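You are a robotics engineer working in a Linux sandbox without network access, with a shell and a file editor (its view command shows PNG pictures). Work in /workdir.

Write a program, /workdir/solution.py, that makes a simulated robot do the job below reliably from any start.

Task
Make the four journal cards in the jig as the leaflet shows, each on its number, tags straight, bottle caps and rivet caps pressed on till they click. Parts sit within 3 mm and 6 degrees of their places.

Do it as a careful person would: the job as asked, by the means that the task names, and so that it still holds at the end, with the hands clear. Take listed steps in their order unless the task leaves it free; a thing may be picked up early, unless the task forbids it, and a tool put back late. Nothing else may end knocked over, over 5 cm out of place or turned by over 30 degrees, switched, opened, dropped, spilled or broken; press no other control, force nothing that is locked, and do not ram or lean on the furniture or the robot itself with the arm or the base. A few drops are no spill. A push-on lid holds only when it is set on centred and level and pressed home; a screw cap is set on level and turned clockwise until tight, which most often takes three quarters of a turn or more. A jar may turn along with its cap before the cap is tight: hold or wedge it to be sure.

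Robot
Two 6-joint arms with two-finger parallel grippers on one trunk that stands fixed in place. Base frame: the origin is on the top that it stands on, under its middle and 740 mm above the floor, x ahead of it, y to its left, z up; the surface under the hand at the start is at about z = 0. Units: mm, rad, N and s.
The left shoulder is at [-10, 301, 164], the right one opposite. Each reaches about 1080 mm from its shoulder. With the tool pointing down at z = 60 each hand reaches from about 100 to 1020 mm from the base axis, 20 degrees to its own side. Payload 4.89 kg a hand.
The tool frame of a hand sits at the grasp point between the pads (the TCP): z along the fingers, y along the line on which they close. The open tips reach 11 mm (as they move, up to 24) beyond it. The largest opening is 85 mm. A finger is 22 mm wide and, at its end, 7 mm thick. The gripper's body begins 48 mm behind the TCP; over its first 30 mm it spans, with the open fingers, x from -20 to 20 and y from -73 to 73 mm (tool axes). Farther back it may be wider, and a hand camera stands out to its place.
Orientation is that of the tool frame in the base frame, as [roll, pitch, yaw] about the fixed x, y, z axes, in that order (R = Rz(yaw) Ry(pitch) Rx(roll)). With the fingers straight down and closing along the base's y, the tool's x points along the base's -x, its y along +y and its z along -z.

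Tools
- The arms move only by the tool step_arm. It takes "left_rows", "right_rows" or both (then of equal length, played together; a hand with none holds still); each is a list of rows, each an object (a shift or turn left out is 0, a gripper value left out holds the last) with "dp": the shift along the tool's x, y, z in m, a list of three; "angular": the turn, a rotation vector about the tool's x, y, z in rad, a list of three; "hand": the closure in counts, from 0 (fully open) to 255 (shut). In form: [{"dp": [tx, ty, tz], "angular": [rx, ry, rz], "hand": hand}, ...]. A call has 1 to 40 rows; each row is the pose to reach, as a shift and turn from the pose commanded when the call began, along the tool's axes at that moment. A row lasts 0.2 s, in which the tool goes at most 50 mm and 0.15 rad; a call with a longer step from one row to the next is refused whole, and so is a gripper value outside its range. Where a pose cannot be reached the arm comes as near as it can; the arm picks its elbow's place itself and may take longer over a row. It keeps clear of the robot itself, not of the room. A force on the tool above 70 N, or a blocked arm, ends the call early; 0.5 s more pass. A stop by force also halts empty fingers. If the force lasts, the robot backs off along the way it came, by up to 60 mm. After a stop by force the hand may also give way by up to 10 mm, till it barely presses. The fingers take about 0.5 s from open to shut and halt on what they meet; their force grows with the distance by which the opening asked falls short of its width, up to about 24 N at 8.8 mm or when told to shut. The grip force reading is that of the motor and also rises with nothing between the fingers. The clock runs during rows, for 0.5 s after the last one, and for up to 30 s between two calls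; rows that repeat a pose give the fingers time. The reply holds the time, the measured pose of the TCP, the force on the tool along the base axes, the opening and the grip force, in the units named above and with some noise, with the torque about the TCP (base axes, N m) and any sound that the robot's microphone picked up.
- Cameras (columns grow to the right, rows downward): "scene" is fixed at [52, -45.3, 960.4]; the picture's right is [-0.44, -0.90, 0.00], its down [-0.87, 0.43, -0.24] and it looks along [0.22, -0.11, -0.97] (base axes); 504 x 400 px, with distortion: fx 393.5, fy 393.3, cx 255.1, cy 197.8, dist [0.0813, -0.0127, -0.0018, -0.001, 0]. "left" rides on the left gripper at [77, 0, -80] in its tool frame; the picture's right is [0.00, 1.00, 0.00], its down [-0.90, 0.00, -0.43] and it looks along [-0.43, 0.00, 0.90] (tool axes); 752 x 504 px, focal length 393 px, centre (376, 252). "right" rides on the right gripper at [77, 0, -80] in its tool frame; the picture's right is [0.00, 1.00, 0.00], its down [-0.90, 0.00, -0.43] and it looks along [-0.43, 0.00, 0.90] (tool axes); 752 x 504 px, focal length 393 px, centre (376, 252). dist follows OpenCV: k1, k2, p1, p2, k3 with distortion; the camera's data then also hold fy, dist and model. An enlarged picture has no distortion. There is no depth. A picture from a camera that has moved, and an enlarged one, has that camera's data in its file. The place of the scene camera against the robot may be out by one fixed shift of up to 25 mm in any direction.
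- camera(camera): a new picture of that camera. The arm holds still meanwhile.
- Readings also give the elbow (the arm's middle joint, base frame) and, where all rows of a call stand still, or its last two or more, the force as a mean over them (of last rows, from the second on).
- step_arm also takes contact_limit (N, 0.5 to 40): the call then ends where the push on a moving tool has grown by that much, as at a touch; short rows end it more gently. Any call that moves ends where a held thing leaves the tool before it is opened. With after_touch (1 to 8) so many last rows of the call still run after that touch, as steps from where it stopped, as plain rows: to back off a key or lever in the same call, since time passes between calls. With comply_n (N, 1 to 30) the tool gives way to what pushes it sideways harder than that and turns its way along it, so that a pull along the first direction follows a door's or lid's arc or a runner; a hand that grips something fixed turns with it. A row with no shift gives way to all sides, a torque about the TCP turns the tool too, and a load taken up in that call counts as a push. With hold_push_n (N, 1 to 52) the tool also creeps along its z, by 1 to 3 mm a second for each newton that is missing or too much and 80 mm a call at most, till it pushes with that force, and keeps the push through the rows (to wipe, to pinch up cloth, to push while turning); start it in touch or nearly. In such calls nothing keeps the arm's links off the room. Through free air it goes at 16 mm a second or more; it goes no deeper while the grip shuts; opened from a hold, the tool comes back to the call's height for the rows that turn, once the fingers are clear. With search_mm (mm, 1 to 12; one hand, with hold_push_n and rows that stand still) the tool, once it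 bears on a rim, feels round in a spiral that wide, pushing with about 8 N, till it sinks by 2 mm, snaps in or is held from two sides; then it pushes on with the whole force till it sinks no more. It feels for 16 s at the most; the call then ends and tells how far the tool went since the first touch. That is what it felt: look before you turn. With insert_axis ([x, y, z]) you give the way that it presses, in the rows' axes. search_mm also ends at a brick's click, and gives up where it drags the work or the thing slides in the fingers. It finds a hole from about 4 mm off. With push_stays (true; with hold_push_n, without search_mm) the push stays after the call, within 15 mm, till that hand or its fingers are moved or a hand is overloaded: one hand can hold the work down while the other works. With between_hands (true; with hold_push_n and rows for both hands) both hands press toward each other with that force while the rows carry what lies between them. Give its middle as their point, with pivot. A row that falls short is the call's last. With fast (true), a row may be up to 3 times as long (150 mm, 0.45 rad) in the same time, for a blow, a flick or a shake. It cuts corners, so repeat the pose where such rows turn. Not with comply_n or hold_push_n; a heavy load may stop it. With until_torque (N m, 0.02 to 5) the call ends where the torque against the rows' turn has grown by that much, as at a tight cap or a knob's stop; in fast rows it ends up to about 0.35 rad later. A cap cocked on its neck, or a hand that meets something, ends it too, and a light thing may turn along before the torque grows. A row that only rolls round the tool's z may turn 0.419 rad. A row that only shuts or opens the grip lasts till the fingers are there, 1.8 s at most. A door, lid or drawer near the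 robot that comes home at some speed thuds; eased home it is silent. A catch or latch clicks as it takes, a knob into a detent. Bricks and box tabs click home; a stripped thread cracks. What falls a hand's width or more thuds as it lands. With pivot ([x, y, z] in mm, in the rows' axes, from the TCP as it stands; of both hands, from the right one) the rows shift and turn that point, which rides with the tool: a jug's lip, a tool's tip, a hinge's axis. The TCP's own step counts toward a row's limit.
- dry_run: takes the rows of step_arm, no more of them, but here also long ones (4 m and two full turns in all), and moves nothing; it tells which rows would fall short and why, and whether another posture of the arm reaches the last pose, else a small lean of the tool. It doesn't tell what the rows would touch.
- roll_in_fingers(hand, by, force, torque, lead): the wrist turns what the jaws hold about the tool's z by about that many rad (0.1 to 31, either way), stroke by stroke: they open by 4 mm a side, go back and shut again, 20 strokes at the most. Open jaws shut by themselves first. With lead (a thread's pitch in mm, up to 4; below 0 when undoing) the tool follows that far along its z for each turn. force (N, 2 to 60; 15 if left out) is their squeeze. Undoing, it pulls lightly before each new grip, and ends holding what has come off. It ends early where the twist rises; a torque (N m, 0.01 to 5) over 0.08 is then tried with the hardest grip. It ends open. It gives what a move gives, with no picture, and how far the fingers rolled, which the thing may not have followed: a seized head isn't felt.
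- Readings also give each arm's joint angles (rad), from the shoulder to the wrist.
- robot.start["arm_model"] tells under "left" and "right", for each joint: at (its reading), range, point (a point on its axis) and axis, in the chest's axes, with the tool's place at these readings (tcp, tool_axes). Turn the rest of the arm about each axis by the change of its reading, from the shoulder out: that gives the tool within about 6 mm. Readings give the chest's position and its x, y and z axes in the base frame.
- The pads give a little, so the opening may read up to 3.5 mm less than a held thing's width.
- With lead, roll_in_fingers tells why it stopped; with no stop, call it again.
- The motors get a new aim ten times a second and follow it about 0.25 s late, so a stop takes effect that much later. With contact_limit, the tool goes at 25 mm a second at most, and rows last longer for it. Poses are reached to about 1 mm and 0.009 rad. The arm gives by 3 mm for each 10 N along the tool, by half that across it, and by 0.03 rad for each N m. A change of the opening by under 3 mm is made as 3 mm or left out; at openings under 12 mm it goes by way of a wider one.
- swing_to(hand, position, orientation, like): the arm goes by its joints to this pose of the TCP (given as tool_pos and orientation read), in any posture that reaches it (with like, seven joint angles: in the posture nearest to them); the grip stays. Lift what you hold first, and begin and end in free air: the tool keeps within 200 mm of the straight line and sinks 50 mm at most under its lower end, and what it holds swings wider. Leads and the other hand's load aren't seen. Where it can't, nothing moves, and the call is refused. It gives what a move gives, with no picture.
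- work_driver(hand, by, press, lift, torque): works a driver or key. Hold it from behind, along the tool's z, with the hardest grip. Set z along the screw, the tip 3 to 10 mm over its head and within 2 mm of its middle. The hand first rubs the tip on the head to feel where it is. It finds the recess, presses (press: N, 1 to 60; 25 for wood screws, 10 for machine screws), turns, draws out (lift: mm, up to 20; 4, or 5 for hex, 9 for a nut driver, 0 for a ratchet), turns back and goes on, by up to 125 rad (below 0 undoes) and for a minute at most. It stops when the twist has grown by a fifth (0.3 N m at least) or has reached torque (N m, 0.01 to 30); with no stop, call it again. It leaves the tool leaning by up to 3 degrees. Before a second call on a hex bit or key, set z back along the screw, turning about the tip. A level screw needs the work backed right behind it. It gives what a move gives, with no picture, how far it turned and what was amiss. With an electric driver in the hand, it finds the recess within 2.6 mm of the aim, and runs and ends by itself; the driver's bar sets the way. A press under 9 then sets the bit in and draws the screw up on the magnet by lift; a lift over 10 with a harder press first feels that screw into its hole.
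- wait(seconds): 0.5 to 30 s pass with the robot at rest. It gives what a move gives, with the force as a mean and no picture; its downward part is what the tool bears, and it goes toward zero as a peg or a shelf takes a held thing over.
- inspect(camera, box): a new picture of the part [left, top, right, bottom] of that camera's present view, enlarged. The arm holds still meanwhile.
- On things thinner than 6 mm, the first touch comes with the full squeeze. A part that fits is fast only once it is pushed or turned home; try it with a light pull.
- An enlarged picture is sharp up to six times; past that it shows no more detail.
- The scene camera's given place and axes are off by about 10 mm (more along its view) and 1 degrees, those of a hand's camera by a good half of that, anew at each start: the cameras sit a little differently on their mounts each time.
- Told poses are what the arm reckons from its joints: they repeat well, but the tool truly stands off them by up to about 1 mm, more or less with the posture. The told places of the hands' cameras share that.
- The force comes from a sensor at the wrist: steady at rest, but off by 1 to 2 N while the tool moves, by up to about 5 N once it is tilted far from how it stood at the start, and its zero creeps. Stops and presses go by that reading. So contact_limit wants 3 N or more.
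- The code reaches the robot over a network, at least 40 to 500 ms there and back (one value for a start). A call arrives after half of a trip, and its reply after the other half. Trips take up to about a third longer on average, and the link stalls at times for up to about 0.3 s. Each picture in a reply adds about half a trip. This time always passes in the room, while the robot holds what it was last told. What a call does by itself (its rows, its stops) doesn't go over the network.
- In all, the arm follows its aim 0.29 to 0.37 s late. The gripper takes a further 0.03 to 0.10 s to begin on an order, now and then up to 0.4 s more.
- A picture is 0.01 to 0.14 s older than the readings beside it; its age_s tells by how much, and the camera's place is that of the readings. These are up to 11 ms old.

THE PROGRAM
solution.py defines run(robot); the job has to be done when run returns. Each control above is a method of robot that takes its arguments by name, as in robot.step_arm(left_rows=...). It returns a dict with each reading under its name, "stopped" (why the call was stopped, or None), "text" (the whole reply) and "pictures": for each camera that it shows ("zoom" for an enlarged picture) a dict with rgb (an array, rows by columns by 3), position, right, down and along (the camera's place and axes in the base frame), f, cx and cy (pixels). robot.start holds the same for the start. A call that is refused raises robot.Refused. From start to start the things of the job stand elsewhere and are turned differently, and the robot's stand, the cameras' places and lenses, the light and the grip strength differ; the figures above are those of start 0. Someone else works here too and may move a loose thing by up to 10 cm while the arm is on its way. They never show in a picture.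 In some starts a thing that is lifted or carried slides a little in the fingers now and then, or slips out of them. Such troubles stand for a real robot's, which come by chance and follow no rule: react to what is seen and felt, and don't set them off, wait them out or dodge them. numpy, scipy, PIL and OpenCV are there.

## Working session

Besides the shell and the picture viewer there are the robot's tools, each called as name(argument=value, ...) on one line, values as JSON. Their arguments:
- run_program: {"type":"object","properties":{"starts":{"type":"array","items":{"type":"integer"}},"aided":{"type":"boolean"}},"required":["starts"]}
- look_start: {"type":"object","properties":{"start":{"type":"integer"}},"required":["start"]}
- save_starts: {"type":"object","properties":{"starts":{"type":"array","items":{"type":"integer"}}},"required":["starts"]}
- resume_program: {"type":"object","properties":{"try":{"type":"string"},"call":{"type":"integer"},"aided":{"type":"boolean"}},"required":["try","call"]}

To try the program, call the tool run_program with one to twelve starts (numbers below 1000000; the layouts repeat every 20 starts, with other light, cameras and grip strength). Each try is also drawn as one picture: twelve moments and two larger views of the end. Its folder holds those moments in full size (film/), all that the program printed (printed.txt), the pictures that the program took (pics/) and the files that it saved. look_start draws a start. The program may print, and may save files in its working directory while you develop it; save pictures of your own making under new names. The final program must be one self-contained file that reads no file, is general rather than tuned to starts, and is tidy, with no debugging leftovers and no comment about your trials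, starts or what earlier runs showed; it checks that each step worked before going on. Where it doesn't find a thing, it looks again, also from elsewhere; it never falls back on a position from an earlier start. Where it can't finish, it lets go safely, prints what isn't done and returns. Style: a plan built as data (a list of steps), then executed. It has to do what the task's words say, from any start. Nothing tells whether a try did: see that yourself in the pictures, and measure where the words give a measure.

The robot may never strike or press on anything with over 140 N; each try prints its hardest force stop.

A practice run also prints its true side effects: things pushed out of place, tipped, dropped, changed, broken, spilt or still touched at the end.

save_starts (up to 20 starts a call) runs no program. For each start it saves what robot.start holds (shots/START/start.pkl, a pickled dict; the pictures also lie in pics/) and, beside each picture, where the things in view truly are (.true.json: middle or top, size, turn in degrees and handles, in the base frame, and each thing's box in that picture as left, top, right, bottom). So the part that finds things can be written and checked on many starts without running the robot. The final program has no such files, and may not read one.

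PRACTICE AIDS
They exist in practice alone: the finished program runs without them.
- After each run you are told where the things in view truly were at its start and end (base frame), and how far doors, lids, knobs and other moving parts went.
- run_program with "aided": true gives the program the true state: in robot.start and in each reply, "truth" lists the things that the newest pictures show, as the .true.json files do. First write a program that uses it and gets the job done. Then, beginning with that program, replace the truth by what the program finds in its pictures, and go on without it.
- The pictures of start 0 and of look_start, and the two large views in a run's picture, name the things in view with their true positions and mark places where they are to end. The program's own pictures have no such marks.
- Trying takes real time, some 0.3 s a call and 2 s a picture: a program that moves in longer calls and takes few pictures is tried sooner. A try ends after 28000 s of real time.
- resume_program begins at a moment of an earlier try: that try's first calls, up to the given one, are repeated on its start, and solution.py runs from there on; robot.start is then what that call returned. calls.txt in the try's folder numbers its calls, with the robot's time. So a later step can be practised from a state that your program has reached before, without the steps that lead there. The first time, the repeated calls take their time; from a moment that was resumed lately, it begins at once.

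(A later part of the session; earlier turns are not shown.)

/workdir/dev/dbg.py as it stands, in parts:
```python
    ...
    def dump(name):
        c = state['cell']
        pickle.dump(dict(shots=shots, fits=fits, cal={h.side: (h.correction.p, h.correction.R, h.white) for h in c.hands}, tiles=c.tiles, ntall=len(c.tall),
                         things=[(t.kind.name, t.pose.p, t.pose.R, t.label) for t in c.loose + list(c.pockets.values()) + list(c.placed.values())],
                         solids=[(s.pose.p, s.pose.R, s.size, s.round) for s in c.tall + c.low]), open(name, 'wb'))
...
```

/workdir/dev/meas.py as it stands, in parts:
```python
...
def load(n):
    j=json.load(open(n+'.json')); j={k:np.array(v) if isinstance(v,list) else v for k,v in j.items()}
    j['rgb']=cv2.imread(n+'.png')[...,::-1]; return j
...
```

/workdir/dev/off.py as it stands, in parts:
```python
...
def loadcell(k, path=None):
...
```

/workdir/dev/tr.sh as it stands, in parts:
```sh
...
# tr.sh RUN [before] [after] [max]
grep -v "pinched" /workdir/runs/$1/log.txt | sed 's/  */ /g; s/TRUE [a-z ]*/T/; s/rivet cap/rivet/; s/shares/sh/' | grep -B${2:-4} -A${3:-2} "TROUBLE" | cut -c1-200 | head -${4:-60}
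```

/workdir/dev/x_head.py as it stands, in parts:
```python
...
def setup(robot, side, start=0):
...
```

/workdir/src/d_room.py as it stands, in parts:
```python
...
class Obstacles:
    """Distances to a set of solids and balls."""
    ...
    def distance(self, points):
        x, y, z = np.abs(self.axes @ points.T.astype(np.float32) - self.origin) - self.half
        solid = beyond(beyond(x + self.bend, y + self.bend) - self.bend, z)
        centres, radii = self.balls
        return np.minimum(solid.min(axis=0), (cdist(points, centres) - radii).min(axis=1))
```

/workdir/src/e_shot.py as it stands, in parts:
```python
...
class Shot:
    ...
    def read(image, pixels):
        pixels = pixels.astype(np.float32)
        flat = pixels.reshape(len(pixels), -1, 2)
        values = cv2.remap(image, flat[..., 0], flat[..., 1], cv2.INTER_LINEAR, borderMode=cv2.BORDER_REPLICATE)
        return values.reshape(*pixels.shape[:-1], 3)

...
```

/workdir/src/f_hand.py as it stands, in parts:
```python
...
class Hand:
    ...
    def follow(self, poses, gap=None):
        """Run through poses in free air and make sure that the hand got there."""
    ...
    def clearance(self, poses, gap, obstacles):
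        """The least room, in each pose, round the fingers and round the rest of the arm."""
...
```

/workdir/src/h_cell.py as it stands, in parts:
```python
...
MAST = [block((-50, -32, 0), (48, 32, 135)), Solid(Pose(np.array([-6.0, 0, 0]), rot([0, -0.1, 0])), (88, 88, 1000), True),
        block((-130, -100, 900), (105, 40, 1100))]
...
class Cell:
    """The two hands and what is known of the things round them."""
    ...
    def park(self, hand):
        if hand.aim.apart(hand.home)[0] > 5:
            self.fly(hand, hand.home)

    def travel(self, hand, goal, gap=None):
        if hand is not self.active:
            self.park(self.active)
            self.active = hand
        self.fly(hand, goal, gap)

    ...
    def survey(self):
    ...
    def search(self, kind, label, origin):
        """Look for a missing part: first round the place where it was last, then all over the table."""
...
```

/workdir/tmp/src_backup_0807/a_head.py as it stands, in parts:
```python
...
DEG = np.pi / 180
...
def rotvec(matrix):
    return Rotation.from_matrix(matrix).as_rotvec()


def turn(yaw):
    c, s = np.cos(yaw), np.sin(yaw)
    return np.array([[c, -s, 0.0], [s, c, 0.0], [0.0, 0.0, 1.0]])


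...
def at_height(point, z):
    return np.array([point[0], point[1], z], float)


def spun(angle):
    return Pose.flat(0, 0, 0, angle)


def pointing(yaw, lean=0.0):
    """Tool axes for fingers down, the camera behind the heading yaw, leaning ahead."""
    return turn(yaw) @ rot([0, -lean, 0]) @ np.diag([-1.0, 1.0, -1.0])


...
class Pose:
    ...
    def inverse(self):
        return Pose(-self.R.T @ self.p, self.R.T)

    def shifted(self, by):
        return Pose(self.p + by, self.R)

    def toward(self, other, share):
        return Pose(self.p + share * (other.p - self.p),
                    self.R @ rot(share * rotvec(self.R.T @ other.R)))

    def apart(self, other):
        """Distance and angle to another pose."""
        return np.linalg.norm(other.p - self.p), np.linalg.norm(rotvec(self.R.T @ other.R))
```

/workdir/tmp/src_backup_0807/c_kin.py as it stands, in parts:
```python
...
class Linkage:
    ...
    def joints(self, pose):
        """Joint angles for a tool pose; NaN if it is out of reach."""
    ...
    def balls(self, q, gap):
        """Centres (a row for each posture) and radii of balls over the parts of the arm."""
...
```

View /workdir/tmp/a.png

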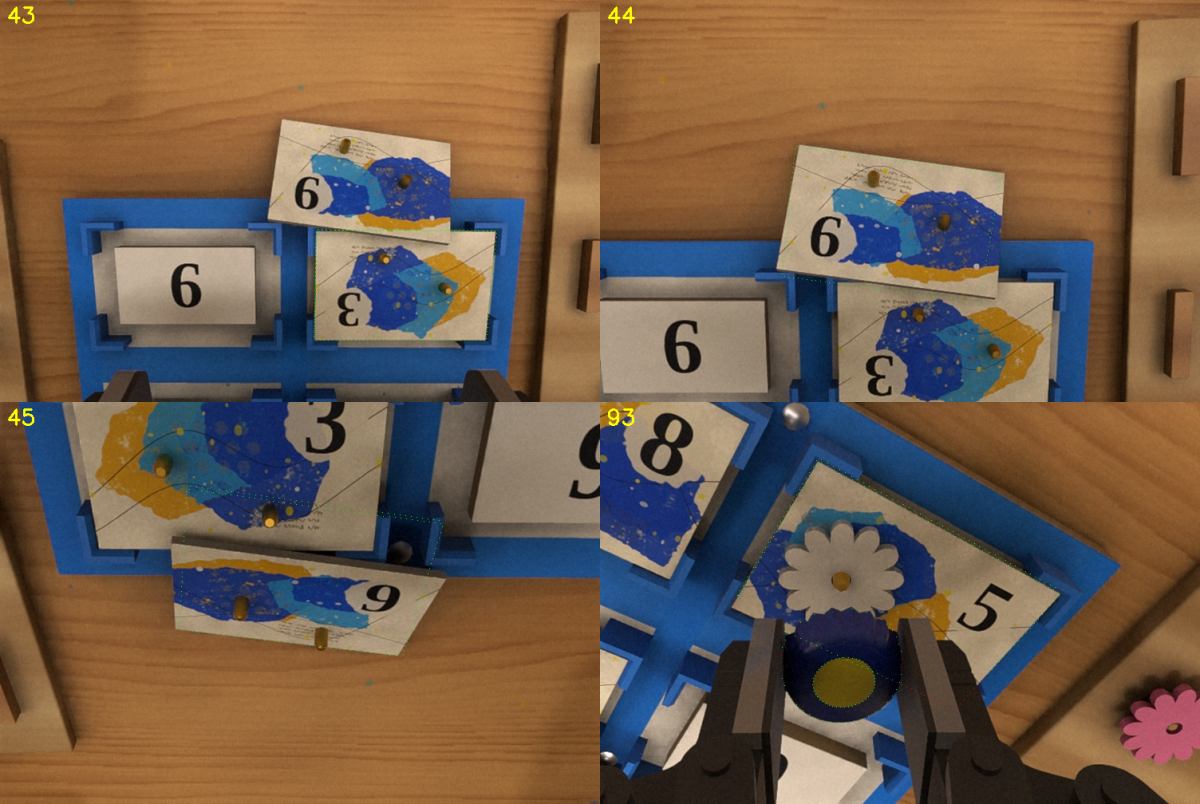

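```bash
cd /workdir && f() { grep -v "pinched" runs/$1/log.txt | sed 's/  */ /g; s/TRUE [a-z ]*/T/; s/rivet cap/rivet/; s/shares/sh/' | awk -v a=$2 -v b=$3 '{n=substr($1,2)+0} n>=a && n<=b' | cut -c1-${4:-175}; }; declare -f f > dev/f.sh; f 029_start4 520 620 | grep -v "card . review\|locate True card\|seated" | head -60
```

```text
[524 851s] locate True rivet [ 174.37 -484.82 9. ] yaw 1.2 tilt 0.0 was [ 171.68 -490.53 4. ] sh [0.88, 0.88, 0.82] 56 shots [144, 145] T[528.0, -446.0, 5.0] yaw 47.0 tilt 0
[524 851s] choose left cost 10.3 lean 24 cam up yaw -149 depth 0.0 grounded direct [ 174.37 -484.82 9. ] cpu 1.6
[528 863s] locate True rivet [ 174.18 -484.86 9. ] yaw 1.2 tilt 0.0 was [ 174.37 -484.82 9. ] sh [0.92, 0.92, 0.8] 28 shots [146, 147] T[528.0, -446.0, 5.0] yaw 47.0 tilt 0
[533 870s] left hand out of reach, approached as far as the arm can: row 5 (row 5: the arm would meet the robot's body; short by 4.0 mm and 0.0 rad)
[533 870s] !! TROUBLE Trouble the left arm does not reach down there | gap 20.8 at [ 182.4 -480.2 48.4]
[534 872s] choose left cost 10.9 lean 24 cam down yaw 31 depth -0.0 grounded direct [ 174.18 -484.86 9. ] cpu 1.8
[538 882s] locate True rivet [ 174.43 -484.7 9. ] yaw 1.2 tilt 0.0 was [ 174.18 -484.86 9. ] sh [0.88, 0.88, 0.73] 28 shots [148, 149] T[528.0, -446.0, 5.0] yaw 47.0 tilt 0
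[544 890s] left hand out of reach, approached as far as the arm can: row 5 (row 5: the arm would meet the robot's body; short by 4.0 mm and 0.0 rad)
[544 890s] !! TROUBLE Trouble the left arm does not reach down there | gap 20.8 at [ 181.8 -479.7 48.2]
[545 892s] choose left cost 11.8 lean 24 cam up yaw -149 depth -0.0 grounded direct [ 174.43 -484.7 9. ] cpu 9.1
[549 910s] locate True rivet [ 174.01 -485.03 9. ] yaw 1.2 tilt 0.0 was [ 174.43 -484.7 9. ] sh [0.92, 0.92, 0.8] 28 shots [150, 151] T[528.0, -446.0, 5.0] yaw 47.0 tilt 0
[551 914s] left hand out of reach, approached as far as the arm can: row 5 (row 5: the arm would meet the robot's body; short by 4.0 mm and 0.0 rad)
[551 914s] !! TROUBLE Trouble the left arm does not reach down there | gap 20.8 at [ 182.4 -480. 47.8]
[552 915s] choose left cost 12.4 lean 24 cam down yaw 31 depth -0.0 grounded direct [ 174.01 -485.03 9. ] cpu 10.1
[556 934s] locate True rivet [ 174.43 -484.85 9. ] yaw 1.2 tilt 0.0 was [ 174.01 -485.03 9. ] sh [0.89, 0.89, 0.69] 28 shots [152, 153] T[528.0, -446.0, 5.0] yaw 47.0 tilt 0
[558 938s] left hand out of reach, approached as far as the arm can: row 4 (row 4: the arm would meet the robot's body; short by 3.0 mm and 0.0 rad)
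[558 938s] !! TROUBLE Trouble the left arm does not reach down there | gap 20.8 at [ 182.2 -480.1 48.3]
[559 940s] choose left cost 7.8 lean 37 cam down yaw 41 depth -0.0 grounded RELAY 0>0 [ 174.43 -484.85 9. ] cpu 10.6
[563 953s] locate True rivet [ 174.74 -484.49 9. ] yaw 1.2 tilt 0.0 was [ 174.43 -484.85 9. ] sh [0.86, 0.86, 0.68] 28 shots [154, 155] T[528.0, -446.0, 5.0] yaw 47.0 tilt 0
[566 958s] left hand out of reach, approached as far as the arm can: row 5 (row 5: the arm would meet the robot's body; short by 4.0 mm and 0.0 rad)
[566 958s] !! TROUBLE Trouble the left arm does not reach down there | gap 20.8 at [ 185.9 -474.7 45.8]
[567 960s] choose left cost 8.1 lean 37 cam up yaw -139 depth 0.0 grounded RELAY 0>0 [ 174.74 -484.49 9. ] cpu 10.3
[571 979s] locate True rivet [ 174.32 -484.97 9. ] yaw 1.2 tilt 0.0 was [ 174.74 -484.49 9. ] sh [0.92, 0.92, 0.68] 28 shots [156, 157] T[528.0, -446.0, 5.0] yaw 47.0 tilt 0
[573 983s] left hand out of reach, approached as far as the arm can: row 4 (row 4: the arm would meet the robot's body; short by 3.0 mm and 0.0 rad)
[573 983s] !! TROUBLE Trouble the left arm does not reach down there | gap 20.8 at [ 185.1 -475.4 46.4]
[574 984s] choose left cost 8.2 lean 24 cam up yaw -149 depth -0.0 grounded RELAY 0>0 [ 174.32 -484.97 9. ] cpu 10.4
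[578 999s] locate True rivet [ 173.97 -484.88 9. ] yaw 1.2 tilt 0.0 was [ 174.32 -484.97 9. ] sh [0.92, 0.92, 0.72] 28 shots [158, 159] T[528.0, -446.0, 5.0] yaw 47.0 tilt 0
[580 1002s] left hand out of reach, approached as far as the arm can: row 5 (row 5: the arm would meet the robot's body; short by 4.0 mm and 0.0 rad)
[580 1002s] !! TROUBLE Trouble the left arm does not reach down there | gap 20.8 at [ 182. -480. 47.8]
[581 1004s] choose left cost 8.7 lean 37 cam up yaw -159 depth -0.0 grounded RELAY 0>0 [ 173.97 -484.88 9. ] cpu 10.6
[585 1018s] locate True rivet [ 174.25 -485.14 9. ] yaw 1.2 tilt 0.0 was [ 173.97 -484.88 9. ] sh [0.94, 0.94, 0.82] 28 shots [160, 161] T[528.0, -446.0, 5.0] yaw 47.0 tilt 0
[587 1024s] feel 4 True settled [ 0.12 -0.4 0.3 ] 1 end [ 0.02 -0.17 3.58] z 34.6 F [0.7 0.2 2.9]
[590 1029s] landing [ 470. -234.89 0.23] yaw 70.0 tilt 0.0
[595 1044s] feel 4.5 True settled [0.3 0.22 0.07] 3 end [0.3 0.52 7.17] z 27.2 F [-0.8 1. 0.8]
[601 1059s] locate True rivet [ 470.47 -234.14 -0. ] yaw 69.9 tilt 0.0 was [ 470.41 -234.29 1.37] sh [0.86, 0.86, 0.53] 28 shots [162, 163] T[366.0, -115.0, 31.0] yaw -179.0 t
[601 1059s] choose left cost -0.7 lean 0 cam down yaw 40 depth -0.0 grounded direct [ 470.47 -234.14 -0. ] cpu 0.2
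[605 1064s] locate True rivet [ 470.81 -233.97 -0. ] yaw 69.9 tilt 0.0 was [ 470.47 -234.14 -0. ] sh [0.83, 0.83, 0.64] 56 shots [164, 165] T[366.0, -115.0, 31.0] yaw -179.0 t
[607 1070s] feel 4 True settled [ 0.19 -0.33 -0.49] 1 end [0.59 0.07 3.71] z 24.0 F [ 0.2 -0.2 1.5]
[614 1084s] base card 3 [ 289.15 -103.88 20. ] yaw -90.0 tilt 0.0 moved [-0.18 -0.03 0. ] share 0.8 shots [166, 167]
[614 1084s] gauge d_tool [-0.52 0.88 0. ] rot [ 0. -0. 0.4] sh [0.44] shot 167 carried [ 274.44 -114.71 58.6 ] yaw -90.3 tilt 0.2 T[366.0, -115.0, 31.0] yaw -179.0 tilt 0
[620 1092s] feel 4.5 False settled [ 0.38 -0.02 -0.1 ] 5 end [ 0.08 0.58 -0.3 ] z 52.4 F [-0.4 -0.4 1.5]
```

```bash
cd /workdir && . dev/f.sh; n=$(grep -m1 "TROUBLE.*out of reach" runs/029_start15/log.txt | sed 's/\[\([0-9]*\).*/\1/'); f 029_start15 $((n-14)) $((n+2)) 260 | head -30; echo; f 029_start19 440 900 150| grep "choose\|landing\|==\|locate" | head -50
```

```text
[487 752s] seated True [ 0.19 -0.1 1.9 ] yaw 119.1 tilt 0.0 share 0.93 shot 127 T[367.0, -116.0, 31.0] yaw -49.0 tilt 0
[490 759s] heard snap
[490 759s] feel 20 True settled [ 0.43 0.25 -0.03] 1 end [ 0.13 -0.25 12.87] z 59.9 F [-1.5 -0.7 3.2]
[491 760s] == rivet on card 3 
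[495 765s] locate True rivet [ 153.67 -478.22 -0. ] yaw -2.7 tilt 0.0 was [ 155.6 -474.24 4. ] sh [0.88, 0.88, 0.74] 28 shots [128, 129] T[367.0, -116.0, 31.0] yaw -49.0 tilt 0
[495 765s] choose left cost 7.4 lean 30 cam down yaw 17 depth 0.0 grounded RELAY 0>0 [ 153.67 -478.22 -0. ] cpu 8.3
[499 779s] locate True rivet [ 154.32 -478.63 -0. ] yaw -2.7 tilt 0.0 was [ 153.67 -478.22 -0. ] sh [0.88, 0.88, 0.56] 28 shots [130, 131] T[367.0, -116.0, 31.0] yaw -49.0 tilt 0
[500 781s] left hand out of reach, approached as far as the arm can: row 3 (row 3: the arm would meet the robot's body; short by 8.0 mm and 0.0 rad)
[500 781s] !! TROUBLE Trouble the left arm did not get to its pose (out of reach) | gap 21.1 at [ 178. -470.6 57.9]
[501 782s] choose left cost 8.0 lean 37 cam up yaw -163 depth -0.0 grounded RELAY 0>0 [ 154.32 -478.63 -0. ] cpu 9.0

[440 716s] locate True rivet [ 510.95 -417.65 10. ] yaw 87.5 tilt 180.0 was [ 511.09 -417.44 10. ] sh [0.94, 0.94, 0.67] 28 shots [116, 117] T[478.0, 
[446 728s] landing [ 470. -226.03 10. ] yaw 100.0 tilt 180.0
[459 758s] locate True rivet [ 469.92 -225.63 10. ] yaw 99.8 tilt 180.0 was [ 469.49 -226.2 9.98] sh [0.88, 0.88, 0.58] 28 shots [118, 119] T[367.0, -
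[459 758s] choose left cost 29.7 lean 0 cam up yaw 50 depth -10.0 grounded RELAY 180>180 [ 469.92 -225.63 10. ] cpu 6.1
[463 769s] locate True rivet [ 470.12 -225.66 10. ] yaw 99.8 tilt 180.0 was [ 469.92 -225.63 10. ] sh [0.93, 0.93, 0.57] 28 shots [120, 121] T[367.0, 
[468 779s] landing [ 470. -106.03 10. ] yaw 100.0 tilt 180.0
[477 804s] locate True rivet [ 468.47 -105.25 10. ] yaw 99.8 tilt 180.0 was [ 469.62 -105.76 10. ] sh [0.91, 0.91, 0.65] 28 shots [122, 123] T[367.0, 
[477 804s] choose left cost 29.7 lean 0 cam down yaw 150 depth -10.0 grounded RELAY 180>180 [ 468.47 -105.25 10. ] cpu 7.0
[481 816s] locate True rivet [ 467.74 -104.42 10. ] yaw 99.8 tilt 180.0 was [ 468.47 -105.25 10. ] sh [0.84, 0.84, 0.62] 56 shots [124, 125] T[367.0, 
[490 832s] landing [ 470. -226.03 10. ] yaw 110.0 tilt 180.0
[499 856s] locate True rivet [ 471.77 -225.83 10. ] yaw 110.0 tilt 180.0 was [ 469.63 -226.45 9.9 ] sh [0.86, 0.86, 0.57] 28 shots [126, 127] T[367.0,
[499 856s] choose left cost 29.9 lean 0 cam up yaw 150 depth -10.0 grounded RELAY 180>180 [ 471.77 -225.83 10. ] cpu 6.9
[503 871s] locate True rivet [ 471.43 -225.66 10. ] yaw 110.0 tilt 180.0 was [ 471.77 -225.83 10. ] sh [0.95, 0.95, 0.58] 28 shots [128, 129] T[367.0,
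[512 886s] landing [ 470. -226.03 10. ] yaw 110.0 tilt 180.0
[521 909s] locate True rivet [ 471.24 -225.58 10. ] yaw 110.0 tilt 180.0 was [ 470.13 -226.06 10.3 ] sh [0.84, 0.84, 0.65] 56 shots [130, 131] T[367.0
[521 909s] choose left cost 30.0 lean 0 cam up yaw 80 depth -10.0 grounded RELAY 180>180 [ 471.24 -225.58 10. ] cpu 7.0
[525 923s] locate True rivet [ 470.96 -225.34 10. ] yaw 110.0 tilt 180.0 was [ 471.24 -225.58 10. ] sh [0.92, 0.92, 0.55] 28 shots [132, 133] T[367.0,
[530 934s] landing [ 470. -106.03 10. ] yaw 80.0 tilt 180.0
[539 960s] locate True rivet [ 469.45 -106.15 10. ] yaw 79.8 tilt 180.0 was [ 470.51 -106. 9.9 ] sh [0.92, 0.92, 0.59] 28 shots [134, 135] T[367.0, -1
[539 960s] choose left cost 30.0 lean 0 cam down yaw 120 depth -10.0 grounded RELAY 180>180 [ 469.45 -106.15 10. ] cpu 7.2
[543 972s] locate True rivet [ 469.58 -105.92 10. ] yaw 79.8 tilt 180.0 was [ 469.45 -106.15 10. ] sh [0.9, 0.9, 0.53] 28 shots [136, 137] T[367.0, -1
[552 987s] landing [ 470. -106.03 10. ] yaw 90.0 tilt 180.0
[563 1008s] locate True rivet [ 472.11 -107.83 10. ] yaw 89.8 tilt 180.0 was [ 469.46 -105.95 16.2 ] sh [0.93, 0.93, 0.73] 56 shots [138, 139] T[367.0
[563 1008s] choose left cost 30.0 lean 0 cam up yaw -60 depth -10.0 grounded RELAY 180>180 [ 472.11 -107.83 10. ] cpu 7.2
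[567 1023s] locate True rivet [ 472.41 -107.9 10. ] yaw 89.8 tilt 180.0 was [ 472.11 -107.83 10. ] sh [0.96, 0.96, 0.55] 28 shots [140, 141] T[367.0, 
[573 1034s] landing [ 470. -106.03 10. ] yaw 90.0 tilt 180.0
[583 1058s] locate True rivet [ 470.38 -106.19 10. ] yaw 89.8 tilt 180.0 was [ 469.7 -106.6 10.3] sh [0.92, 0.92, 0.67] 28 shots [142, 143] T[367.0, -
[583 1058s] choose left cost 30.0 lean 0 cam down yaw 40 depth -10.0 grounded RELAY 180>180 [ 470.38 -106.19 10. ] cpu 7.1
[587 1073s] locate True rivet [ 470.87 -106.01 10. ] yaw 89.8 tilt 180.0 was [ 470.38 -106.19 10. ] sh [0.93, 0.93, 0.57] 28 shots [144, 145] T[367.0,
[593 1085s] landing [170. -16.03 10. ] yaw 100.0 tilt 180.0
[602 1110s] locate True rivet [169.51 -16.32 10. ] yaw 99.8 tilt 180.0 was [170.46 -16.18 12.4 ] sh [0.87, 0.87, 0.63] 28 shots [146, 147] T[367.0, -1
[602 1110s] choose left cost 29.9 lean 0 cam up yaw 50 depth -10.0 grounded RELAY 180>180 [169.51 -16.32 10. ] cpu 7.3
[606 1125s] locate True rivet [170.27 -15.83 10. ] yaw 99.8 tilt 180.0 was [169.51 -16.32 10. ] sh [0.9, 0.9, 0.56] 28 shots [148, 149] T[367.0, -115.
[611 1136s] landing [170. -16.03 10. ] yaw 90.0 tilt 180.0
[621 1160s] locate True rivet [169.56 -16.34 10. ] yaw 90.0 tilt 180.0 was [170.27 -16.32 10.2 ] sh [0.88, 0.88, 0.6] 28 shots [150, 151] T[367.0, -11
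[621 1160s] choose left cost 29.8 lean 0 cam down yaw 130 depth -10.0 grounded RELAY 180>180 [169.56 -16.34 10. ] cpu 7.5
[625 1173s] locate True rivet [169.51 -16.17 10. ] yaw 90.0 tilt 180.0 was [169.56 -16.34 10. ] sh [0.91, 0.91, 0.5] 28 shots [152, 153] T[367.0, -115
[634 1188s] landing [170. -16.03 10. ] yaw 80.0 tilt 180.0
[646 1215s] locate True rivet [171.37 -16.58 10. ] yaw 79.9 tilt 180.0 was [170.13 -16.83 9.9 ] sh [0.94, 0.94, 0.66] 28 shots [154, 155] T[367.0, -11
[646 1215s] choose left cost 30.0 lean 0 cam down yaw -0 depth -10.0 grounded RELAY 180>180 [171.37 -16.58 10. ] cpu 7.3
[650 1227s] locate True rivet [171.13 -16.52 10. ] yaw 79.9 tilt 180.0 was [171.37 -16.58 10. ] sh [0.96, 0.96, 0.55] 28 shots [156, 157] T[367.0, -11
[659 1242s] landing [ 210. -106.03 10. ] yaw 80.0 tilt 180.0
[668 1265s] locate True rivet [ 209.89 -105.45 10. ] yaw 79.9 tilt 180.0 was [ 210.33 -106.02 10.3 ] sh [0.92, 0.92, 0.65] 28 shots [158, 159] T[367.0
[668 1265s] choose left cost 30.0 lean 0 cam down yaw 180 depth -10.0 grounded RELAY 180>180 [ 209.89 -105.45 10. ] cpu 7.8
[672 1276s] locate True rivet [ 209.53 -105.34 10. ] yaw 79.9 tilt 180.0 was [ 209.89 -105.45 10. ] sh [0.96, 0.96, 0.55] 28 shots [160, 161] T[367.0,
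[681 1291s] landing [ 470. -106.03 10. ] yaw 80.0 tilt 180.0
[690 1317s] locate True rivet [ 470.53 -105.69 10. ] yaw 79.9 tilt 180.0 was [ 469.83 -106.44 10. ] sh [0.89, 0.89, 0.64] 28 shots [162, 163] T[367.0,
[690 1317s] choose left cost 30.2 lean 0 cam up yaw 170 depth -10.0 grounded RELAY 180>180 [ 470.53 -105.69 10. ] cpu 7.4
[694 1332s] locate True rivet [ 470.13 -105.75 10. ] yaw 79.9 tilt 180.0 was [ 470.53 -105.69 10. ] sh [0.94, 0.94, 0.55] 28 shots [164, 165] T[367.0,
[699 1343s] landing [ 470. -106.03 10. ] yaw 80.0 tilt 180.0
```

```bash
cd /workdir && . dev/f.sh; f 029_start15 500 545 230 | grep -v "locate" | head -24; grep -n "dry_run" -r dev/*.py | head -5
```

```text
[500 781s] left hand out of reach, approached as far as the arm can: row 3 (row 3: the arm would meet the robot's body; short by 8.0 mm and 0.0 rad)
[500 781s] !! TROUBLE Trouble the left arm did not get to its pose (out of reach) | gap 21.1 at [ 178. -470.6 57.9]
[501 782s] choose left cost 8.0 lean 37 cam up yaw -163 depth -0.0 grounded RELAY 0>0 [ 154.32 -478.63 -0. ] cpu 9.0
[506 802s] left hand out of reach, approached as far as the arm can: row 4 (row 4: the arm would meet the robot's body; short by 16.0 mm and 0.0 rad)
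[506 802s] !! TROUBLE Trouble the left arm did not get to its pose (out of reach) | gap 21.1 at [ 178.8 -471. 51.6]
[507 804s] choose left cost 9.2 lean 30 cam down yaw 17 depth 0.0 grounded RELAY 0>0 [ 153.27 -478.73 0. ] cpu 10.1
[512 824s] left hand out of reach, approached as far as the arm can: row 3 (row 3: the arm would meet the robot's body; short by 8.0 mm and 0.0 rad)
[512 824s] !! TROUBLE Trouble the left arm did not get to its pose (out of reach) | gap 21.1 at [ 178.1 -470.9 57.8]
[513 826s] choose left cost 9.6 lean 37 cam up yaw -163 depth -0.0 grounded RELAY 0>0 [ 153.89 -478.78 0. ] cpu 10.3
[519 848s] left hand out of reach, approached as far as the arm can: row 4 (row 4: the arm would meet the robot's body; short by 14.0 mm and 0.0 rad)
[520 848s] left hand out of reach, approached as far as the arm can: row 1 (row 1: the arm would meet the robot's body; short by 14.0 mm and 0.0 rad)
[521 849s] left hand out of reach, approached as far as the arm can: row 1 (row 1: the arm would meet the robot's body; short by 10.0 mm and 0.0 rad)
[522 850s] left hand out of reach, approached as far as the arm can: row 1 (row 1: the arm would meet the robot's body; short by 10.0 mm and 0.0 rad)
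[523 851s] left hand out of reach, approached as far as the arm can: row 1 (row 1: the arm would meet the robot's body; short by 10.0 mm and 0.0 rad)
[524 852s] left hand out of reach, approached as far as the arm can: row 1 (row 1: the arm would meet the robot's body; short by 10.0 mm and 0.0 rad)
[525 853s] left hand out of reach, approached as far as the arm can: row 3 (row 3: the arm would meet the robot's body; short by 4.0 mm and 0.0 rad)
[525 853s] !! TROUBLE Trouble the left arm does not reach down there | gap 21.1 at [ 178.1 -471.3 50.3]
[526 855s] choose left cost 10.6 lean 53 cam up yaw -163 depth -0.0 grounded RELAY 0>0 [ 153.37 -478.86 0. ] cpu 11.5
[532 876s] feel 4 True settled [-0.37 0.08 -0.13] 1 end [ 0.34 -0.33 3.8 ] z 23.2 F [ 0.5 1.1 -1.3]
[535 879s] left hand out of reach, approached as far as the arm can: row 3 (row 3: the arm would meet the robot's body; short by 12.0 mm and 0.0 rad)
[535 879s] !! TROUBLE Trouble the left arm did not get to its pose (out of reach) | gap 12.9 at [ 168.2 -475. 32.8]
[535 879s] landing [170. 64.64 0.05] yaw -70.0 tilt 0.0
[536 883s] left hand out of reach, approached as far as the arm can: row 1 (row 1: the arm would meet the robot's body; short by 5.0 mm and 0.0 rad)
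[536 883s] !! TROUBLE Trouble the left arm did not get to its pose (out of reach) | gap 12.9 at [ 168.1 -474.9 32.6]
dev/e3.py:37:    print(robot.dry_run(right_rows=[dict(dp=[0.2, 0.2, 0.1])])['text'])
dev/e3.py:38:    print(robot.dry_run(right_rows=[dict(dp=[0.0, 0.0, 0.01])]))
```

```bash
cd /workdir && cat > dev/t_m.py <<'E'
exec(open('/workdir/dev/off.py').read())
def detail(cell, hand, pose, gap):
    other, = (h for h in cell.hands if h is not hand)
    B = hand.arm.balls(hand.arm.joints(pose), gap); O = other.arm.balls(other.arm.joints(other.home), 85)
    out = []
    for n, (c, r) in B.items():
        if n == 'column': continue
        for m, (c2, r2) in O.items():
            d = cdist(c[0], c2[0]) - r[:, None] - r2; i, j = np.unravel_index(d.argmin(), d.shape); out.append((round(d.min(), 1), n, int(i), m, int(j)))
        for k, s in enumerate(MAST):
            d = Obstacles([s], (np.array([[9e3,0,0]]), 1)).distance(c[0]) - r; out.append((round(float(d.min()), 1), n, int(d.argmin()), 'mast', k))
    return [tuple(map(str, o)) for o in sorted(out)[:4]]
if __name__ == '__main__':
  for run, items in (('029_start4', [(147, 48.4), (149, 48.2), (155, 45.8), (157, 46.4), (161, 34.6)]), ('029_start15', [(131, 57.9)])):
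    st = pickle.load(open(f'runs/{run}/state.pkl', 'rb')); cell = loadcell(int(run.split('start')[1]), f'runs/{run}/survey.pkl')
    for i, z in items:
        P = Pose(*st['shots'][i]['tool']); P = P.shifted(P.R[:, 2] * (z - P.p[2]) / P.R[2, 2])
        print(i, P.p, cell.hands[1].arm.joints(P), detail(cell, cell.hands[1], P, 21))
E
python dev/t_m.py
```

```text
147 [ 182.73 -480.23   48.4 ] [1.18 1.11 0.69 1.87 1.15 1.74] [('15.6', 'arm', '5', 'mast', '1'), ('28.5', 'body', '4', 'column', '3'), ('42.7', 'fingers', '32', 'column', '0'), ('77.7', 'wrist', '13', 'column', '3')]
149 [ 182.44 -479.05   48.2 ] [ 1.18  1.11  0.69  1.87  1.16 -1.41] [('15.0', 'arm', '5', 'mast', '1'), ('30.2', 'body', '15', 'column', '1'), ('41.9', 'fingers', '2', 'column', '0'), ('76.0', 'wrist', '13', 'column', '3')]
155 [ 187.12 -473.61   45.8 ] [ 1.12  1.04  0.96  2.19  0.95 -1.24] [('31.6', 'body', '15', 'column', '1'), ('36.3', 'arm', '5', 'mast', '1'), ('44.3', 'fingers', '3', 'column', '1'), ('90.3', 'wrist', '5', 'column', '5')]
157 [ 187.29 -473.47   46.4 ] [1.12 1.03 0.96 2.19 0.95 1.9 ] [('31.7', 'body', '41', 'column', '1'), ('36.4', 'arm', '5', 'mast', '1'), ('44.3', 'fingers', '33', 'column', '1'), ('90.3', 'wrist', '5', 'column', '5')]
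161 [ 181.4  -481.96   34.6 ] [1.13 1.19 0.6  1.74 0.93 1.48] [('29.4', 'arm', '5', 'mast', '1'), ('38.1', 'fingers', '32', 'column', '0'), ('39.0', 'body', '41', 'column', '1'), ('103.7', 'arm', '4', 'mast', '0')]
131 [ 177.99 -469.92   57.9 ] [ 1.15  1.15  0.59  1.67  1.05 -1.71] [('21.7', 'arm', '5', 'mast', '1'), ('32.7', 'fingers', '2', 'column', '1'), ('34.5', 'body', '15', 'column', '1'), ('92.9', 'wrist', '13', 'column', '3')]
```

```bash
cd /workdir && cat dev/x_head.py; cat xb.sh; grep -h -A6 "dry" runs/00*/printed.txt | head -20 | cut -c1-400; grep -l "would" runs/*/printed.txt | head
```

```text
np.set_printoptions(precision=2, suppress=True, linewidth=200)
def setup(robot, side, start=0):
    print(list(robot.start))
    class R:
        Refused = robot.Refused
        start = {**robot.start, 'pictures': {side: robot.camera(camera=side)['pictures'][side]}}
        def step_arm(s, **k):
            r = robot.step_arm(**k); s.last = r
            print('   ', r[f'{side}_tool_pos'], 'F', r[f'{side}_force'], 'gap', r[f'{side}_finger_gap'], r.get('heard', ''), (r['stopped'] or '')[:60]); return r
        def inspect(s, **k):
            r = robot.inspect(**k); s.last = r; return r
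    rb = R(); rb.start.update({k: v for k, v in robot.wait(seconds=0.5).items() if k != 'pictures'}); return Hand(rb, side), rb
def truth(hand, name, p):
    hand.shoot(corners(np.array(p, float), 25))
    for t in hand.robot.last.get('truth', []):
        if name in t['name'] and np.linalg.norm(np.array(t['centre']) - p) < 30: print('TRUE', t['name'], t['centre'], t['yaw'], t.get('tilt'), t['foot_top_z'])
#!/bin/bash
cd /workdir; cat src/*.py dev/x_head.py dev/$1.py > solution.py; python -c "import solution"
runs/005_start0/printed.txt
runs/017_start0/printed.txt
```

```bash
cd /workdir && grep -h "would" runs/005_start0/printed.txt runs/017_start0/printed.txt | head -5 | cut -c1-700
cat > dev/x3.py <<'E'

import pickle
def run(robot):
    cell = Cell(robot)
    for hand in cell.hands:
        hand.follow([hand.aim]); cell.park(hand)
    rng = np.random.default_rng(0); out = []
    for hand, P in ((cell.hands[1], Pose(np.array([260., -460, 190]), pointing(-150*DEG, 10*DEG))), (cell.hands[1], Pose(np.array([240., -200, 190]), pointing(-170*DEG, 10*DEG))),
                    (cell.hands[0], Pose(np.array([240., -100, 190]), pointing(170*DEG, 10*DEG))), (cell.hands[0], Pose(np.array([300., -400, 190]), pointing(170*DEG, 10*DEG)))):
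        try: cell.travel(hand, P, 21)
        except Trouble as t: print(t); continue
        for k in range(110):
            T = Pose(at_height(P.p + [rng.uniform(-190, -60), rng.uniform(-90, 90), 0], rng.uniform(20, 90)), pointing(np.pi + rng.uniform(-.9, .9), rng.uniform(0, 1)) @ turn(rng.uniform(-.6, .6)))
            s = hand.aim.inverse() @ T
            r = robot.dry_run(**{f'{hand.side}_rows': [dict(dp=(s.p/1000).tolist(), angular=rotvec(s.R).tolist())]})
            out.append((hand.side, P.p, P.R, T.p, T.R, r['text']))
            if k < 3: print(r)
    pickle.dump(out, open('dry.pkl', 'wb'))
E
./xb.sh x3
```

```text
right hand would fall short: row 1 (row 1: the arm would meet the robot's body; short by 36.0 mm and 0.0 rad; no clear posture reaches the last pose from here; it does with the tool turned by [-0.262, 0.0, 0.0] rad about the base axes)
DRY right hand would fall short: row 2, 3, 4, 5, 6, 7, 8, 9 (row 2: the arm would meet the robot's body; short by 3.0 mm and 0.0 rad; no clear posture reaches the last pose from here; it does with the tool turned by [0.122, 0.227, -0.052] rad about the base axes)
right hand out of reach, approached as far as the arm can: row 2 (row 2: the arm would meet the robot's body; short by 3.0 mm and 0.0 rad)
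```

run_program(starts=[4])

```text
start 4: the program ran to its end; ended at 48 s after 228 calls; force stops 0; side effects: none; picture: runs/030_start4/film.png
truly, at the start (base frame, mm): number eight card middle [289.0, 141.0, 23.0], turned -85.0 degrees; yellow daisy middle [281.0, -353.0, 19.0], turned -94.0 degrees; wish tag middle [358.0, 136.0, 19.0], turned -85.0 degrees; number five card middle [204.0, 134.0, 23.0], turned -85.0 degrees; white daisy middle [416.0, -362.0, 19.0], turned -94.0 degrees; wish tag middle [366.0, 46.0, 19.0], turned -85.0 degrees; number three card middle [299.0, 30.0, 23.0], turned -85.0 degrees; orange daisy middle [213.0, -348.0, 19.0], turned -94.0 degrees; wish tag middle [408.0, 140.0, 19.0], turned -85.0 degrees; number nine card middle [214.0, 22.0, 23.0], turned -85.0 degrees; pink daisy middle [348.0, -357.0, 19.0], turned -94.0 degrees; wish tag middle [416.0, 51.0, 19.0], turned -85.0 degrees; navy bottle cap middle [208.0, -414.0, 19.0], turned -94.0 degrees; brass rivet cap middle [528.0, -446.0, 5.0], turned 47.0 degrees; navy bottle cap middle [276.0, -419.0, 19.0], turned -94.0 degrees; brass rivet cap middle [457.0, -121.0, 5.0], turned -88.0 degrees
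truly, at the end (base frame, mm): number eight card middle [289.0, 141.0, 23.0], turned -85.0 degrees; yellow daisy middle [281.0, -353.0, 19.0], turned -94.0 degrees; wish tag middle [358.0, 136.0, 19.0], turned -85.0 degrees; number five card middle [204.0, 134.0, 23.0], turned -85.0 degrees; white daisy middle [416.0, -362.0, 19.0], turned -94.0 degrees; wish tag middle [366.0, 46.0, 19.0], turned -85.0 degrees; number three card middle [299.0, 30.0, 23.0], turned -85.0 degrees; orange daisy middle [213.0, -348.0, 19.0], turned -94.0 degrees; wish tag middle [408.0, 140.0, 19.0], turned -85.0 degrees; number nine card middle [214.0, 22.0, 23.0], turned -85.0 degrees; pink daisy middle [348.0, -357.0, 19.0], turned -94.0 degrees; wish tag middle [416.0, 51.0, 19.0], turned -85.0 degrees; navy bottle cap middle [208.0, -414.0, 19.0], turned -94.0 degrees; brass rivet cap middle [528.0, -446.0, 5.0], turned 47.0 degrees; navy bottle cap middle [276.0, -419.0, 19.0], turned -94.0 degrees; brass rivet cap middle [457.0, -121.0, 5.0], turned -88.0 degrees
the left arm has no free way
{'stopped': None, 'text': 'left hand would fall short: row 1 (row 1: the arm would meet the other arm; short by 62.0 mm and 0.489 rad; no clear posture reaches the last pose from here; it does with the tool turned by [0.0, 0.209, 0.175] rad about the base axes)', 'left hand would fall short': 'row 1 (row 1: the arm would meet the other arm; short by 62.0 mm and 0.489 rad; no clear posture reaches the last pose from here; it does with the tool turned by [0.0, 0.209, 0.175] rad about the base axes)', 'pictures': {}}
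{'stopped': None, 'text': 'every row is in reach', 'every row is in reach': '', 'pictures': {}}
{'stopped': None, 'text': 'every row is in reach', 'every row is in reach': '', 'pictures': {}}
the right arm did not get to its pose (stopped in row 14 (right hand): the arm was blocked (forearm on something outside); the commanded pose is now the measured one)
{'stopped': None, 'text': 'every row is in reach', 'every row is in reach': '', 'pictures': {}}
{'stopped': None, 'text': "right hand would fall short: row 1 (row 1: the arm would meet the robot's body; short by 39.0 mm and 0.157 rad; no clear posture reaches the last pose from here)", 'right hand would fall short': "row 1 (row 1: the arm would meet the robot's body; short by 39.0 mm and 0.157 rad; no clear posture reaches the last pose from here)", 'pictures': {}}
{'stopped': None, 'text': 'every row is in reach', 'every row is in reach': '', 'pictures': {}}
```

```bash
cd /workdir && cat > dev/t_n.py <<'E'
__name__ = 'x'; exec(open('/workdir/dev/t_m.py').read())
import re
cell = loadcell(4, 'runs/029_start4/survey.pkl'); H = {h.side: h for h in cell.hands}
def own(hand, pose):
    B = hand.arm.balls(hand.arm.joints(pose), 21); out = []
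    for one, two in itertools.product(('body', 'fingers', 'wrist'), ('column', 'arm')):
        if (one, two) == ('wrist', 'arm'): continue
        d = cdist(B[one][0][0], B[two][0][0]) - B[one][1][:, None] - B[two][1]; i, j = np.unravel_index(d.argmin(), d.shape); out.append((str(round(d.min(), 1)), one, str(i), 'own' + two, str(j)))
    return out
rows = []; free = []
for side, p, R, tp, tR, text in pickle.load(open('runs/030_start4/dry.pkl', 'rb')):
    P, T = Pose(p, R), Pose(tp, tR); m = re.search(r'row 1: (.*?); short by ([\d.]+)', text)
    Q = P.toward(T, 1 - float(m.group(2)) / P.apart(T)[0]) if m else T
    if np.isnan(H[side].arm.joints(Q)[0]): continue
    d = sorted(detail(cell, H[side], Q, 21) + own(H[side], Q), key=lambda x: float(x[0]))
    (rows if m else free).append((side, m and m.group(1)[-12:], float(d[0][0]), *d[0][1:], '|', *d[1], Q.p.round()))
for r in sorted(rows, key=lambda r: (r[0], r[1], r[5], -r[2]))[::2]: print(*r)
print('free', len(free))
for r in sorted(free, key=lambda r: r[2])[:14]: print(*r)
E
python dev/t_n.py
```

```text
left he other arm 23.5 body 30 column 5 | 53.0 arm 7 mast 1 [ 166. -229.   74.]
left he other arm 23.4 body 30 column 5 | 62.1 fingers 23 column 5 [  98. -153.   99.]
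left he other arm 23.0 body 30 column 5 | 66.6 fingers 23 column 5 [ 193. -238.   97.]
left he other arm 22.6 body 30 column 5 | 73.7 wrist 13 column 5 [ 165. -180.   92.]
left he other arm 22.5 body 8 column 5 | 35.4 fingers 23 column 5 [ 157. -226.  122.]
left he other arm 22.2 body 37 column 5 | 30.8 fingers 23 column 5 [ 144. -231.  111.]
left he other arm 22.0 body 30 column 5 | 71.7 fingers 23 column 5 [ 145. -165.   94.]
left he other arm 21.3 body 30 column 5 | 51.3 fingers 23 column 5 [ 150. -198.  100.]
left he other arm 20.8 body 30 column 5 | 47.5 fingers 23 column 5 [ 124. -191.   88.]
left he other arm 20.5 body 8 column 5 | 60.9 wrist 13 column 5 [ 155. -227.   55.]
left he other arm 19.4 body 30 column 5 | 53.9 fingers 23 column 5 [  76. -166.   84.]
left he other arm 19.0 body 37 column 5 | 27.7 fingers 23 column 5 [ 148. -240.  120.]
left he other arm 18.9 body 8 column 5 | 41.2 fingers 23 column 5 [ 123. -217.   83.]
left he other arm 18.8 body 37 column 5 | 25.7 fingers 22 column 5 [ 146. -241.  133.]
left he other arm 18.8 body 6 column 5 | 59.4 wrist 13 column 5 [ 143. -188.   71.]
left he other arm 18.7 body 30 column 5 | 50.3 fingers 23 column 5 [ 117. -167.  113.]
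left he other arm 18.5 body 8 column 5 | 55.2 fingers 23 column 5 [ 152. -203.   93.]
left he other arm 18.0 body 8 column 5 | 62.4 wrist 13 column 5 [ 159. -204.   87.]
left he other arm 17.4 body 30 column 5 | 55.9 fingers 23 column 5 [ 158. -187.  117.]
left he other arm 17.0 body 8 column 5 | 47.4 fingers 23 column 5 [ 124. -183.  109.]
left he other arm 16.5 body 6 column 5 | 26.6 fingers 5 column 5 [ 141. -250.  110.]
left he other arm 16.0 body 8 column 5 | 38.9 fingers 23 column 5 [ 144. -212.  106.]
left he other arm 15.7 body 8 column 5 | 35.7 fingers 23 column 5 [ 156. -242.  120.]
left he other arm 15.4 body 6 column 5 | 32.2 fingers 5 column 5 [ 135. -221.  117.]
right he shoulder) 76.4 arm 7 mast 1 | 88.4 body 19 owncolumn 5 [ 269. -408.  152.]
right he shoulder) 105.3 body 0 ownarm 18 | 105.9 fingers 2 owncolumn 5 [ 278. -427.  151.]
right he shoulder) 102.5 fingers 2 owncolumn 5 | 103.9 body 19 owncolumn 5 [ 273. -396.  147.]
right he shoulder) 93.9 body 19 owncolumn 5 | 98.7 fingers 2 owncolumn 5 [ 262. -377.  142.]
right he shoulder) 84.9 body 6 owncolumn 5 | 100.5 body 0 ownarm 18 [ 243. -347.   89.]
right he shoulder) 76.2 body 6 owncolumn 5 | 87.3 fingers 4 owncolumn 5 [ 245. -371.  119.]
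right he shoulder) 68.3 fingers 1 owncolumn 4 | 69.7 body 19 owncolumn 4 [ 223. -446.  135.]
right he shoulder) 50.4 fingers 20 owncolumn 2 | 59.0 body 19 owncolumn 4 [ 196. -366.  103.]
right he shoulder) 29.2 body 19 owncolumn 5 | 37.4 fingers 5 owncolumn 5 [ 204. -376.   80.]
right robot's body 23.0 arm 7 mast 1 | 24.6 body 6 owncolumn 5 [ 243. -407.   80.]
right robot's body 17.0 arm 7 mast 1 | 23.0 body 12 owncolumn 5 [ 229. -422.  107.]
right robot's body 14.0 arm 7 mast 1 | 25.5 body 12 owncolumn 5 [ 217. -456.   96.]
right robot's body 3.2 arm 7 mast 1 | 20.4 body 19 owncolumn 5 [ 222. -403.  143.]
right robot's body -6.9 arm 7 mast 1 | 22.1 body 6 owncolumn 5 [ 232. -413.  117.]
right robot's body -14.3 arm 7 mast 1 | 26.3 body 12 owncolumn 5 [ 234. -466.   95.]
right robot's body 34.5 wrist 5 owncolumn 7 | 35.2 body 12 owncolumn 4 [ 199. -394.   39.]
right robot's body 32.2 fingers 1 owncolumn 1 | 53.4 body 19 owncolumn 1 [ 186. -438.   68.]
right robot's body 27.0 body 6 owncolumn 4 | 35.9 wrist 5 owncolumn 7 [ 204. -382.   37.]
right robot's body 26.1 body 19 owncolumn 5 | 26.7 fingers 2 owncolumn 5 [ 220. -362.  141.]
right robot's body 25.0 body 6 owncolumn 5 | 39.3 wrist 5 owncolumn 7 [ 237. -360.   72.]
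right robot's body 24.2 body 14 owncolumn 5 | 33.8 arm 7 mast 1 [ 196. -416.  106.]
right robot's body 23.8 body 6 owncolumn 5 | 60.4 wrist 5 owncolumn 7 [ 219. -394.   82.]
right robot's body 23.5 body 12 owncolumn 5 | 55.0 arm 7 mast 1 [ 232. -415.   99.]
right robot's body 23.4 body 12 owncolumn 5 | 51.5 fingers 5 owncolumn 4 [ 202. -401.  105.]
right robot's body 23.2 body 13 owncolumn 5 | 41.9 fingers 5 owncolumn 5 [ 207. -378.   77.]
right robot's body 22.8 body 12 owncolumn 5 | 60.7 fingers 5 owncolumn 4 [ 221. -407.  110.]
right robot's body 22.8 body 6 owncolumn 5 | 46.6 wrist 5 owncolumn 7 [ 210. -336.   55.]
right robot's body 22.7 body 14 owncolumn 5 | 40.8 fingers 5 owncolumn 5 [ 205. -377.  109.]
right robot's body 22.6 body 6 owncolumn 5 | 51.0 fingers 5 owncolumn 5 [ 220. -376.  109.]
right robot's body 22.4 body 6 owncolumn 5 | 43.9 fingers 20 owncolumn 1 [ 197. -444.   68.]
right robot's body 22.2 body 6 owncolumn 5 | 44.5 arm 7 mast 1 [ 227. -396.  102.]
right robot's body 22.1 body 6 owncolumn 5 | 34.0 arm 7 mast 1 [ 234. -395.  113.]
right robot's body 21.9 fingers 2 owncolumn 1 | 23.5 body 6 owncolumn 4 [ 173. -428.   98.]
right robot's body 21.7 body 12 owncolumn 5 | 32.4 fingers 2 owncolumn 1 [ 167. -354.   93.]
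right robot's body 21.2 fingers 2 owncolumn 1 | 23.8 body 15 owncolumn 2 [ 171. -456.  101.]
right robot's body 20.1 body 6 owncolumn 5 | 39.6 arm 7 mast 1 [ 219. -390.  120.]
right robot's body 19.1 body 6 owncolumn 5 | 33.1 fingers 5 owncolumn 5 [ 217. -364.  112.]
right robot's body 13.4 body 12 owncolumn 4 | 25.2 fingers 2 owncolumn 1 [ 181. -434.   94.]
free 96
right None 12.4 arm 7 mast 1 | 32.8 body 12 owncolumn 5 [ 236. -477.   75.]
left None 19.2 body 20 mast 0 | 40.4 body 20 mast 1 [  69. -115.   82.]
left None 20.1 body 8 column 5 | 22.8 wrist 5 mast 1 [  80. -155.   65.]
left None 22.0 body 8 column 5 | 36.5 arm 7 mast 1 [ 173. -267.   81.]
left None 22.4 body 9 column 5 | 43.9 wrist 13 column 5 [ 157. -185.   53.]
left None 23.8 body 32 column 5 | 39.1 fingers 22 column 5 [  73. -184.   87.]
right None 23.8 body 6 owncolumn 5 | 48.7 fingers 20 owncolumn 0 [ 185. -347.   43.]
right None 25.0 body 6 owncolumn 5 | 50.7 wrist 5 owncolumn 7 [ 224. -399.   47.]
left None 25.3 body 9 column 5 | 30.0 wrist 13 column 5 [ 153. -190.   36.]
left None 25.8 body 8 column 5 | 39.4 wrist 5 mast 1 [ 104. -158.   70.]
left None 25.8 body 8 column 5 | 43.7 arm 7 mast 1 [ 149. -198.   85.]
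left None 25.9 body 30 column 5 | 71.4 wrist 13 column 5 [ 119. -144.   90.]
right None 26.6 body 20 owncolumn 4 | 50.9 wrist 5 owncolumn 7 [ 228. -417.   77.]
left None 27.2 body 8 column 5 | 47.4 arm 7 mast 1 [ 148. -211.   61.]
```

```bash
cd /workdir && cat > dev/x3.py <<'E'

import pickle
def run(robot):
    hand, rb = setup(robot, 'left')
    rng = np.random.default_rng(0); out = []
    for k in range(260):
        a = rng.uniform(-0.7, 1.2); u = turn(a) @ [1., 0, 0]
        R = pointing(a + np.pi + rng.uniform(-.5, .5), rng.uniform(0.2, 1)) @ spun(np.pi * (hand.aim.R[2, 0] > 0)).R
        if abs(rotvec(hand.aim.R.T @ R)[2]) > 2: R = R @ turn(np.pi)
        z = rng.uniform(15, 75); c = np.array([60., -420, z])
        A, T = Pose(c + 185 * u, R), Pose(c + 70 * u, R)
        if hand.clearance([A], 21, Obstacles(MAST, (np.array([[9e3, 0, 0]]), 1))).min() < 10: continue
        steps = [hand.aim.inverse() @ P for P in (hand.aim.shifted([50, 0, 0]), A, T)]
        r = robot.dry_run(left_rows=[dict(dp=(s.p/1000).tolist(), angular=rotvec(s.R).tolist()) for s in steps])
        out.append(('left', A.p, A.R, T.p, T.R, r['text']))
    pickle.dump(out, open('dry.pkl', 'wb'))
E
./xb.sh x3
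```

```text
(no output)
```

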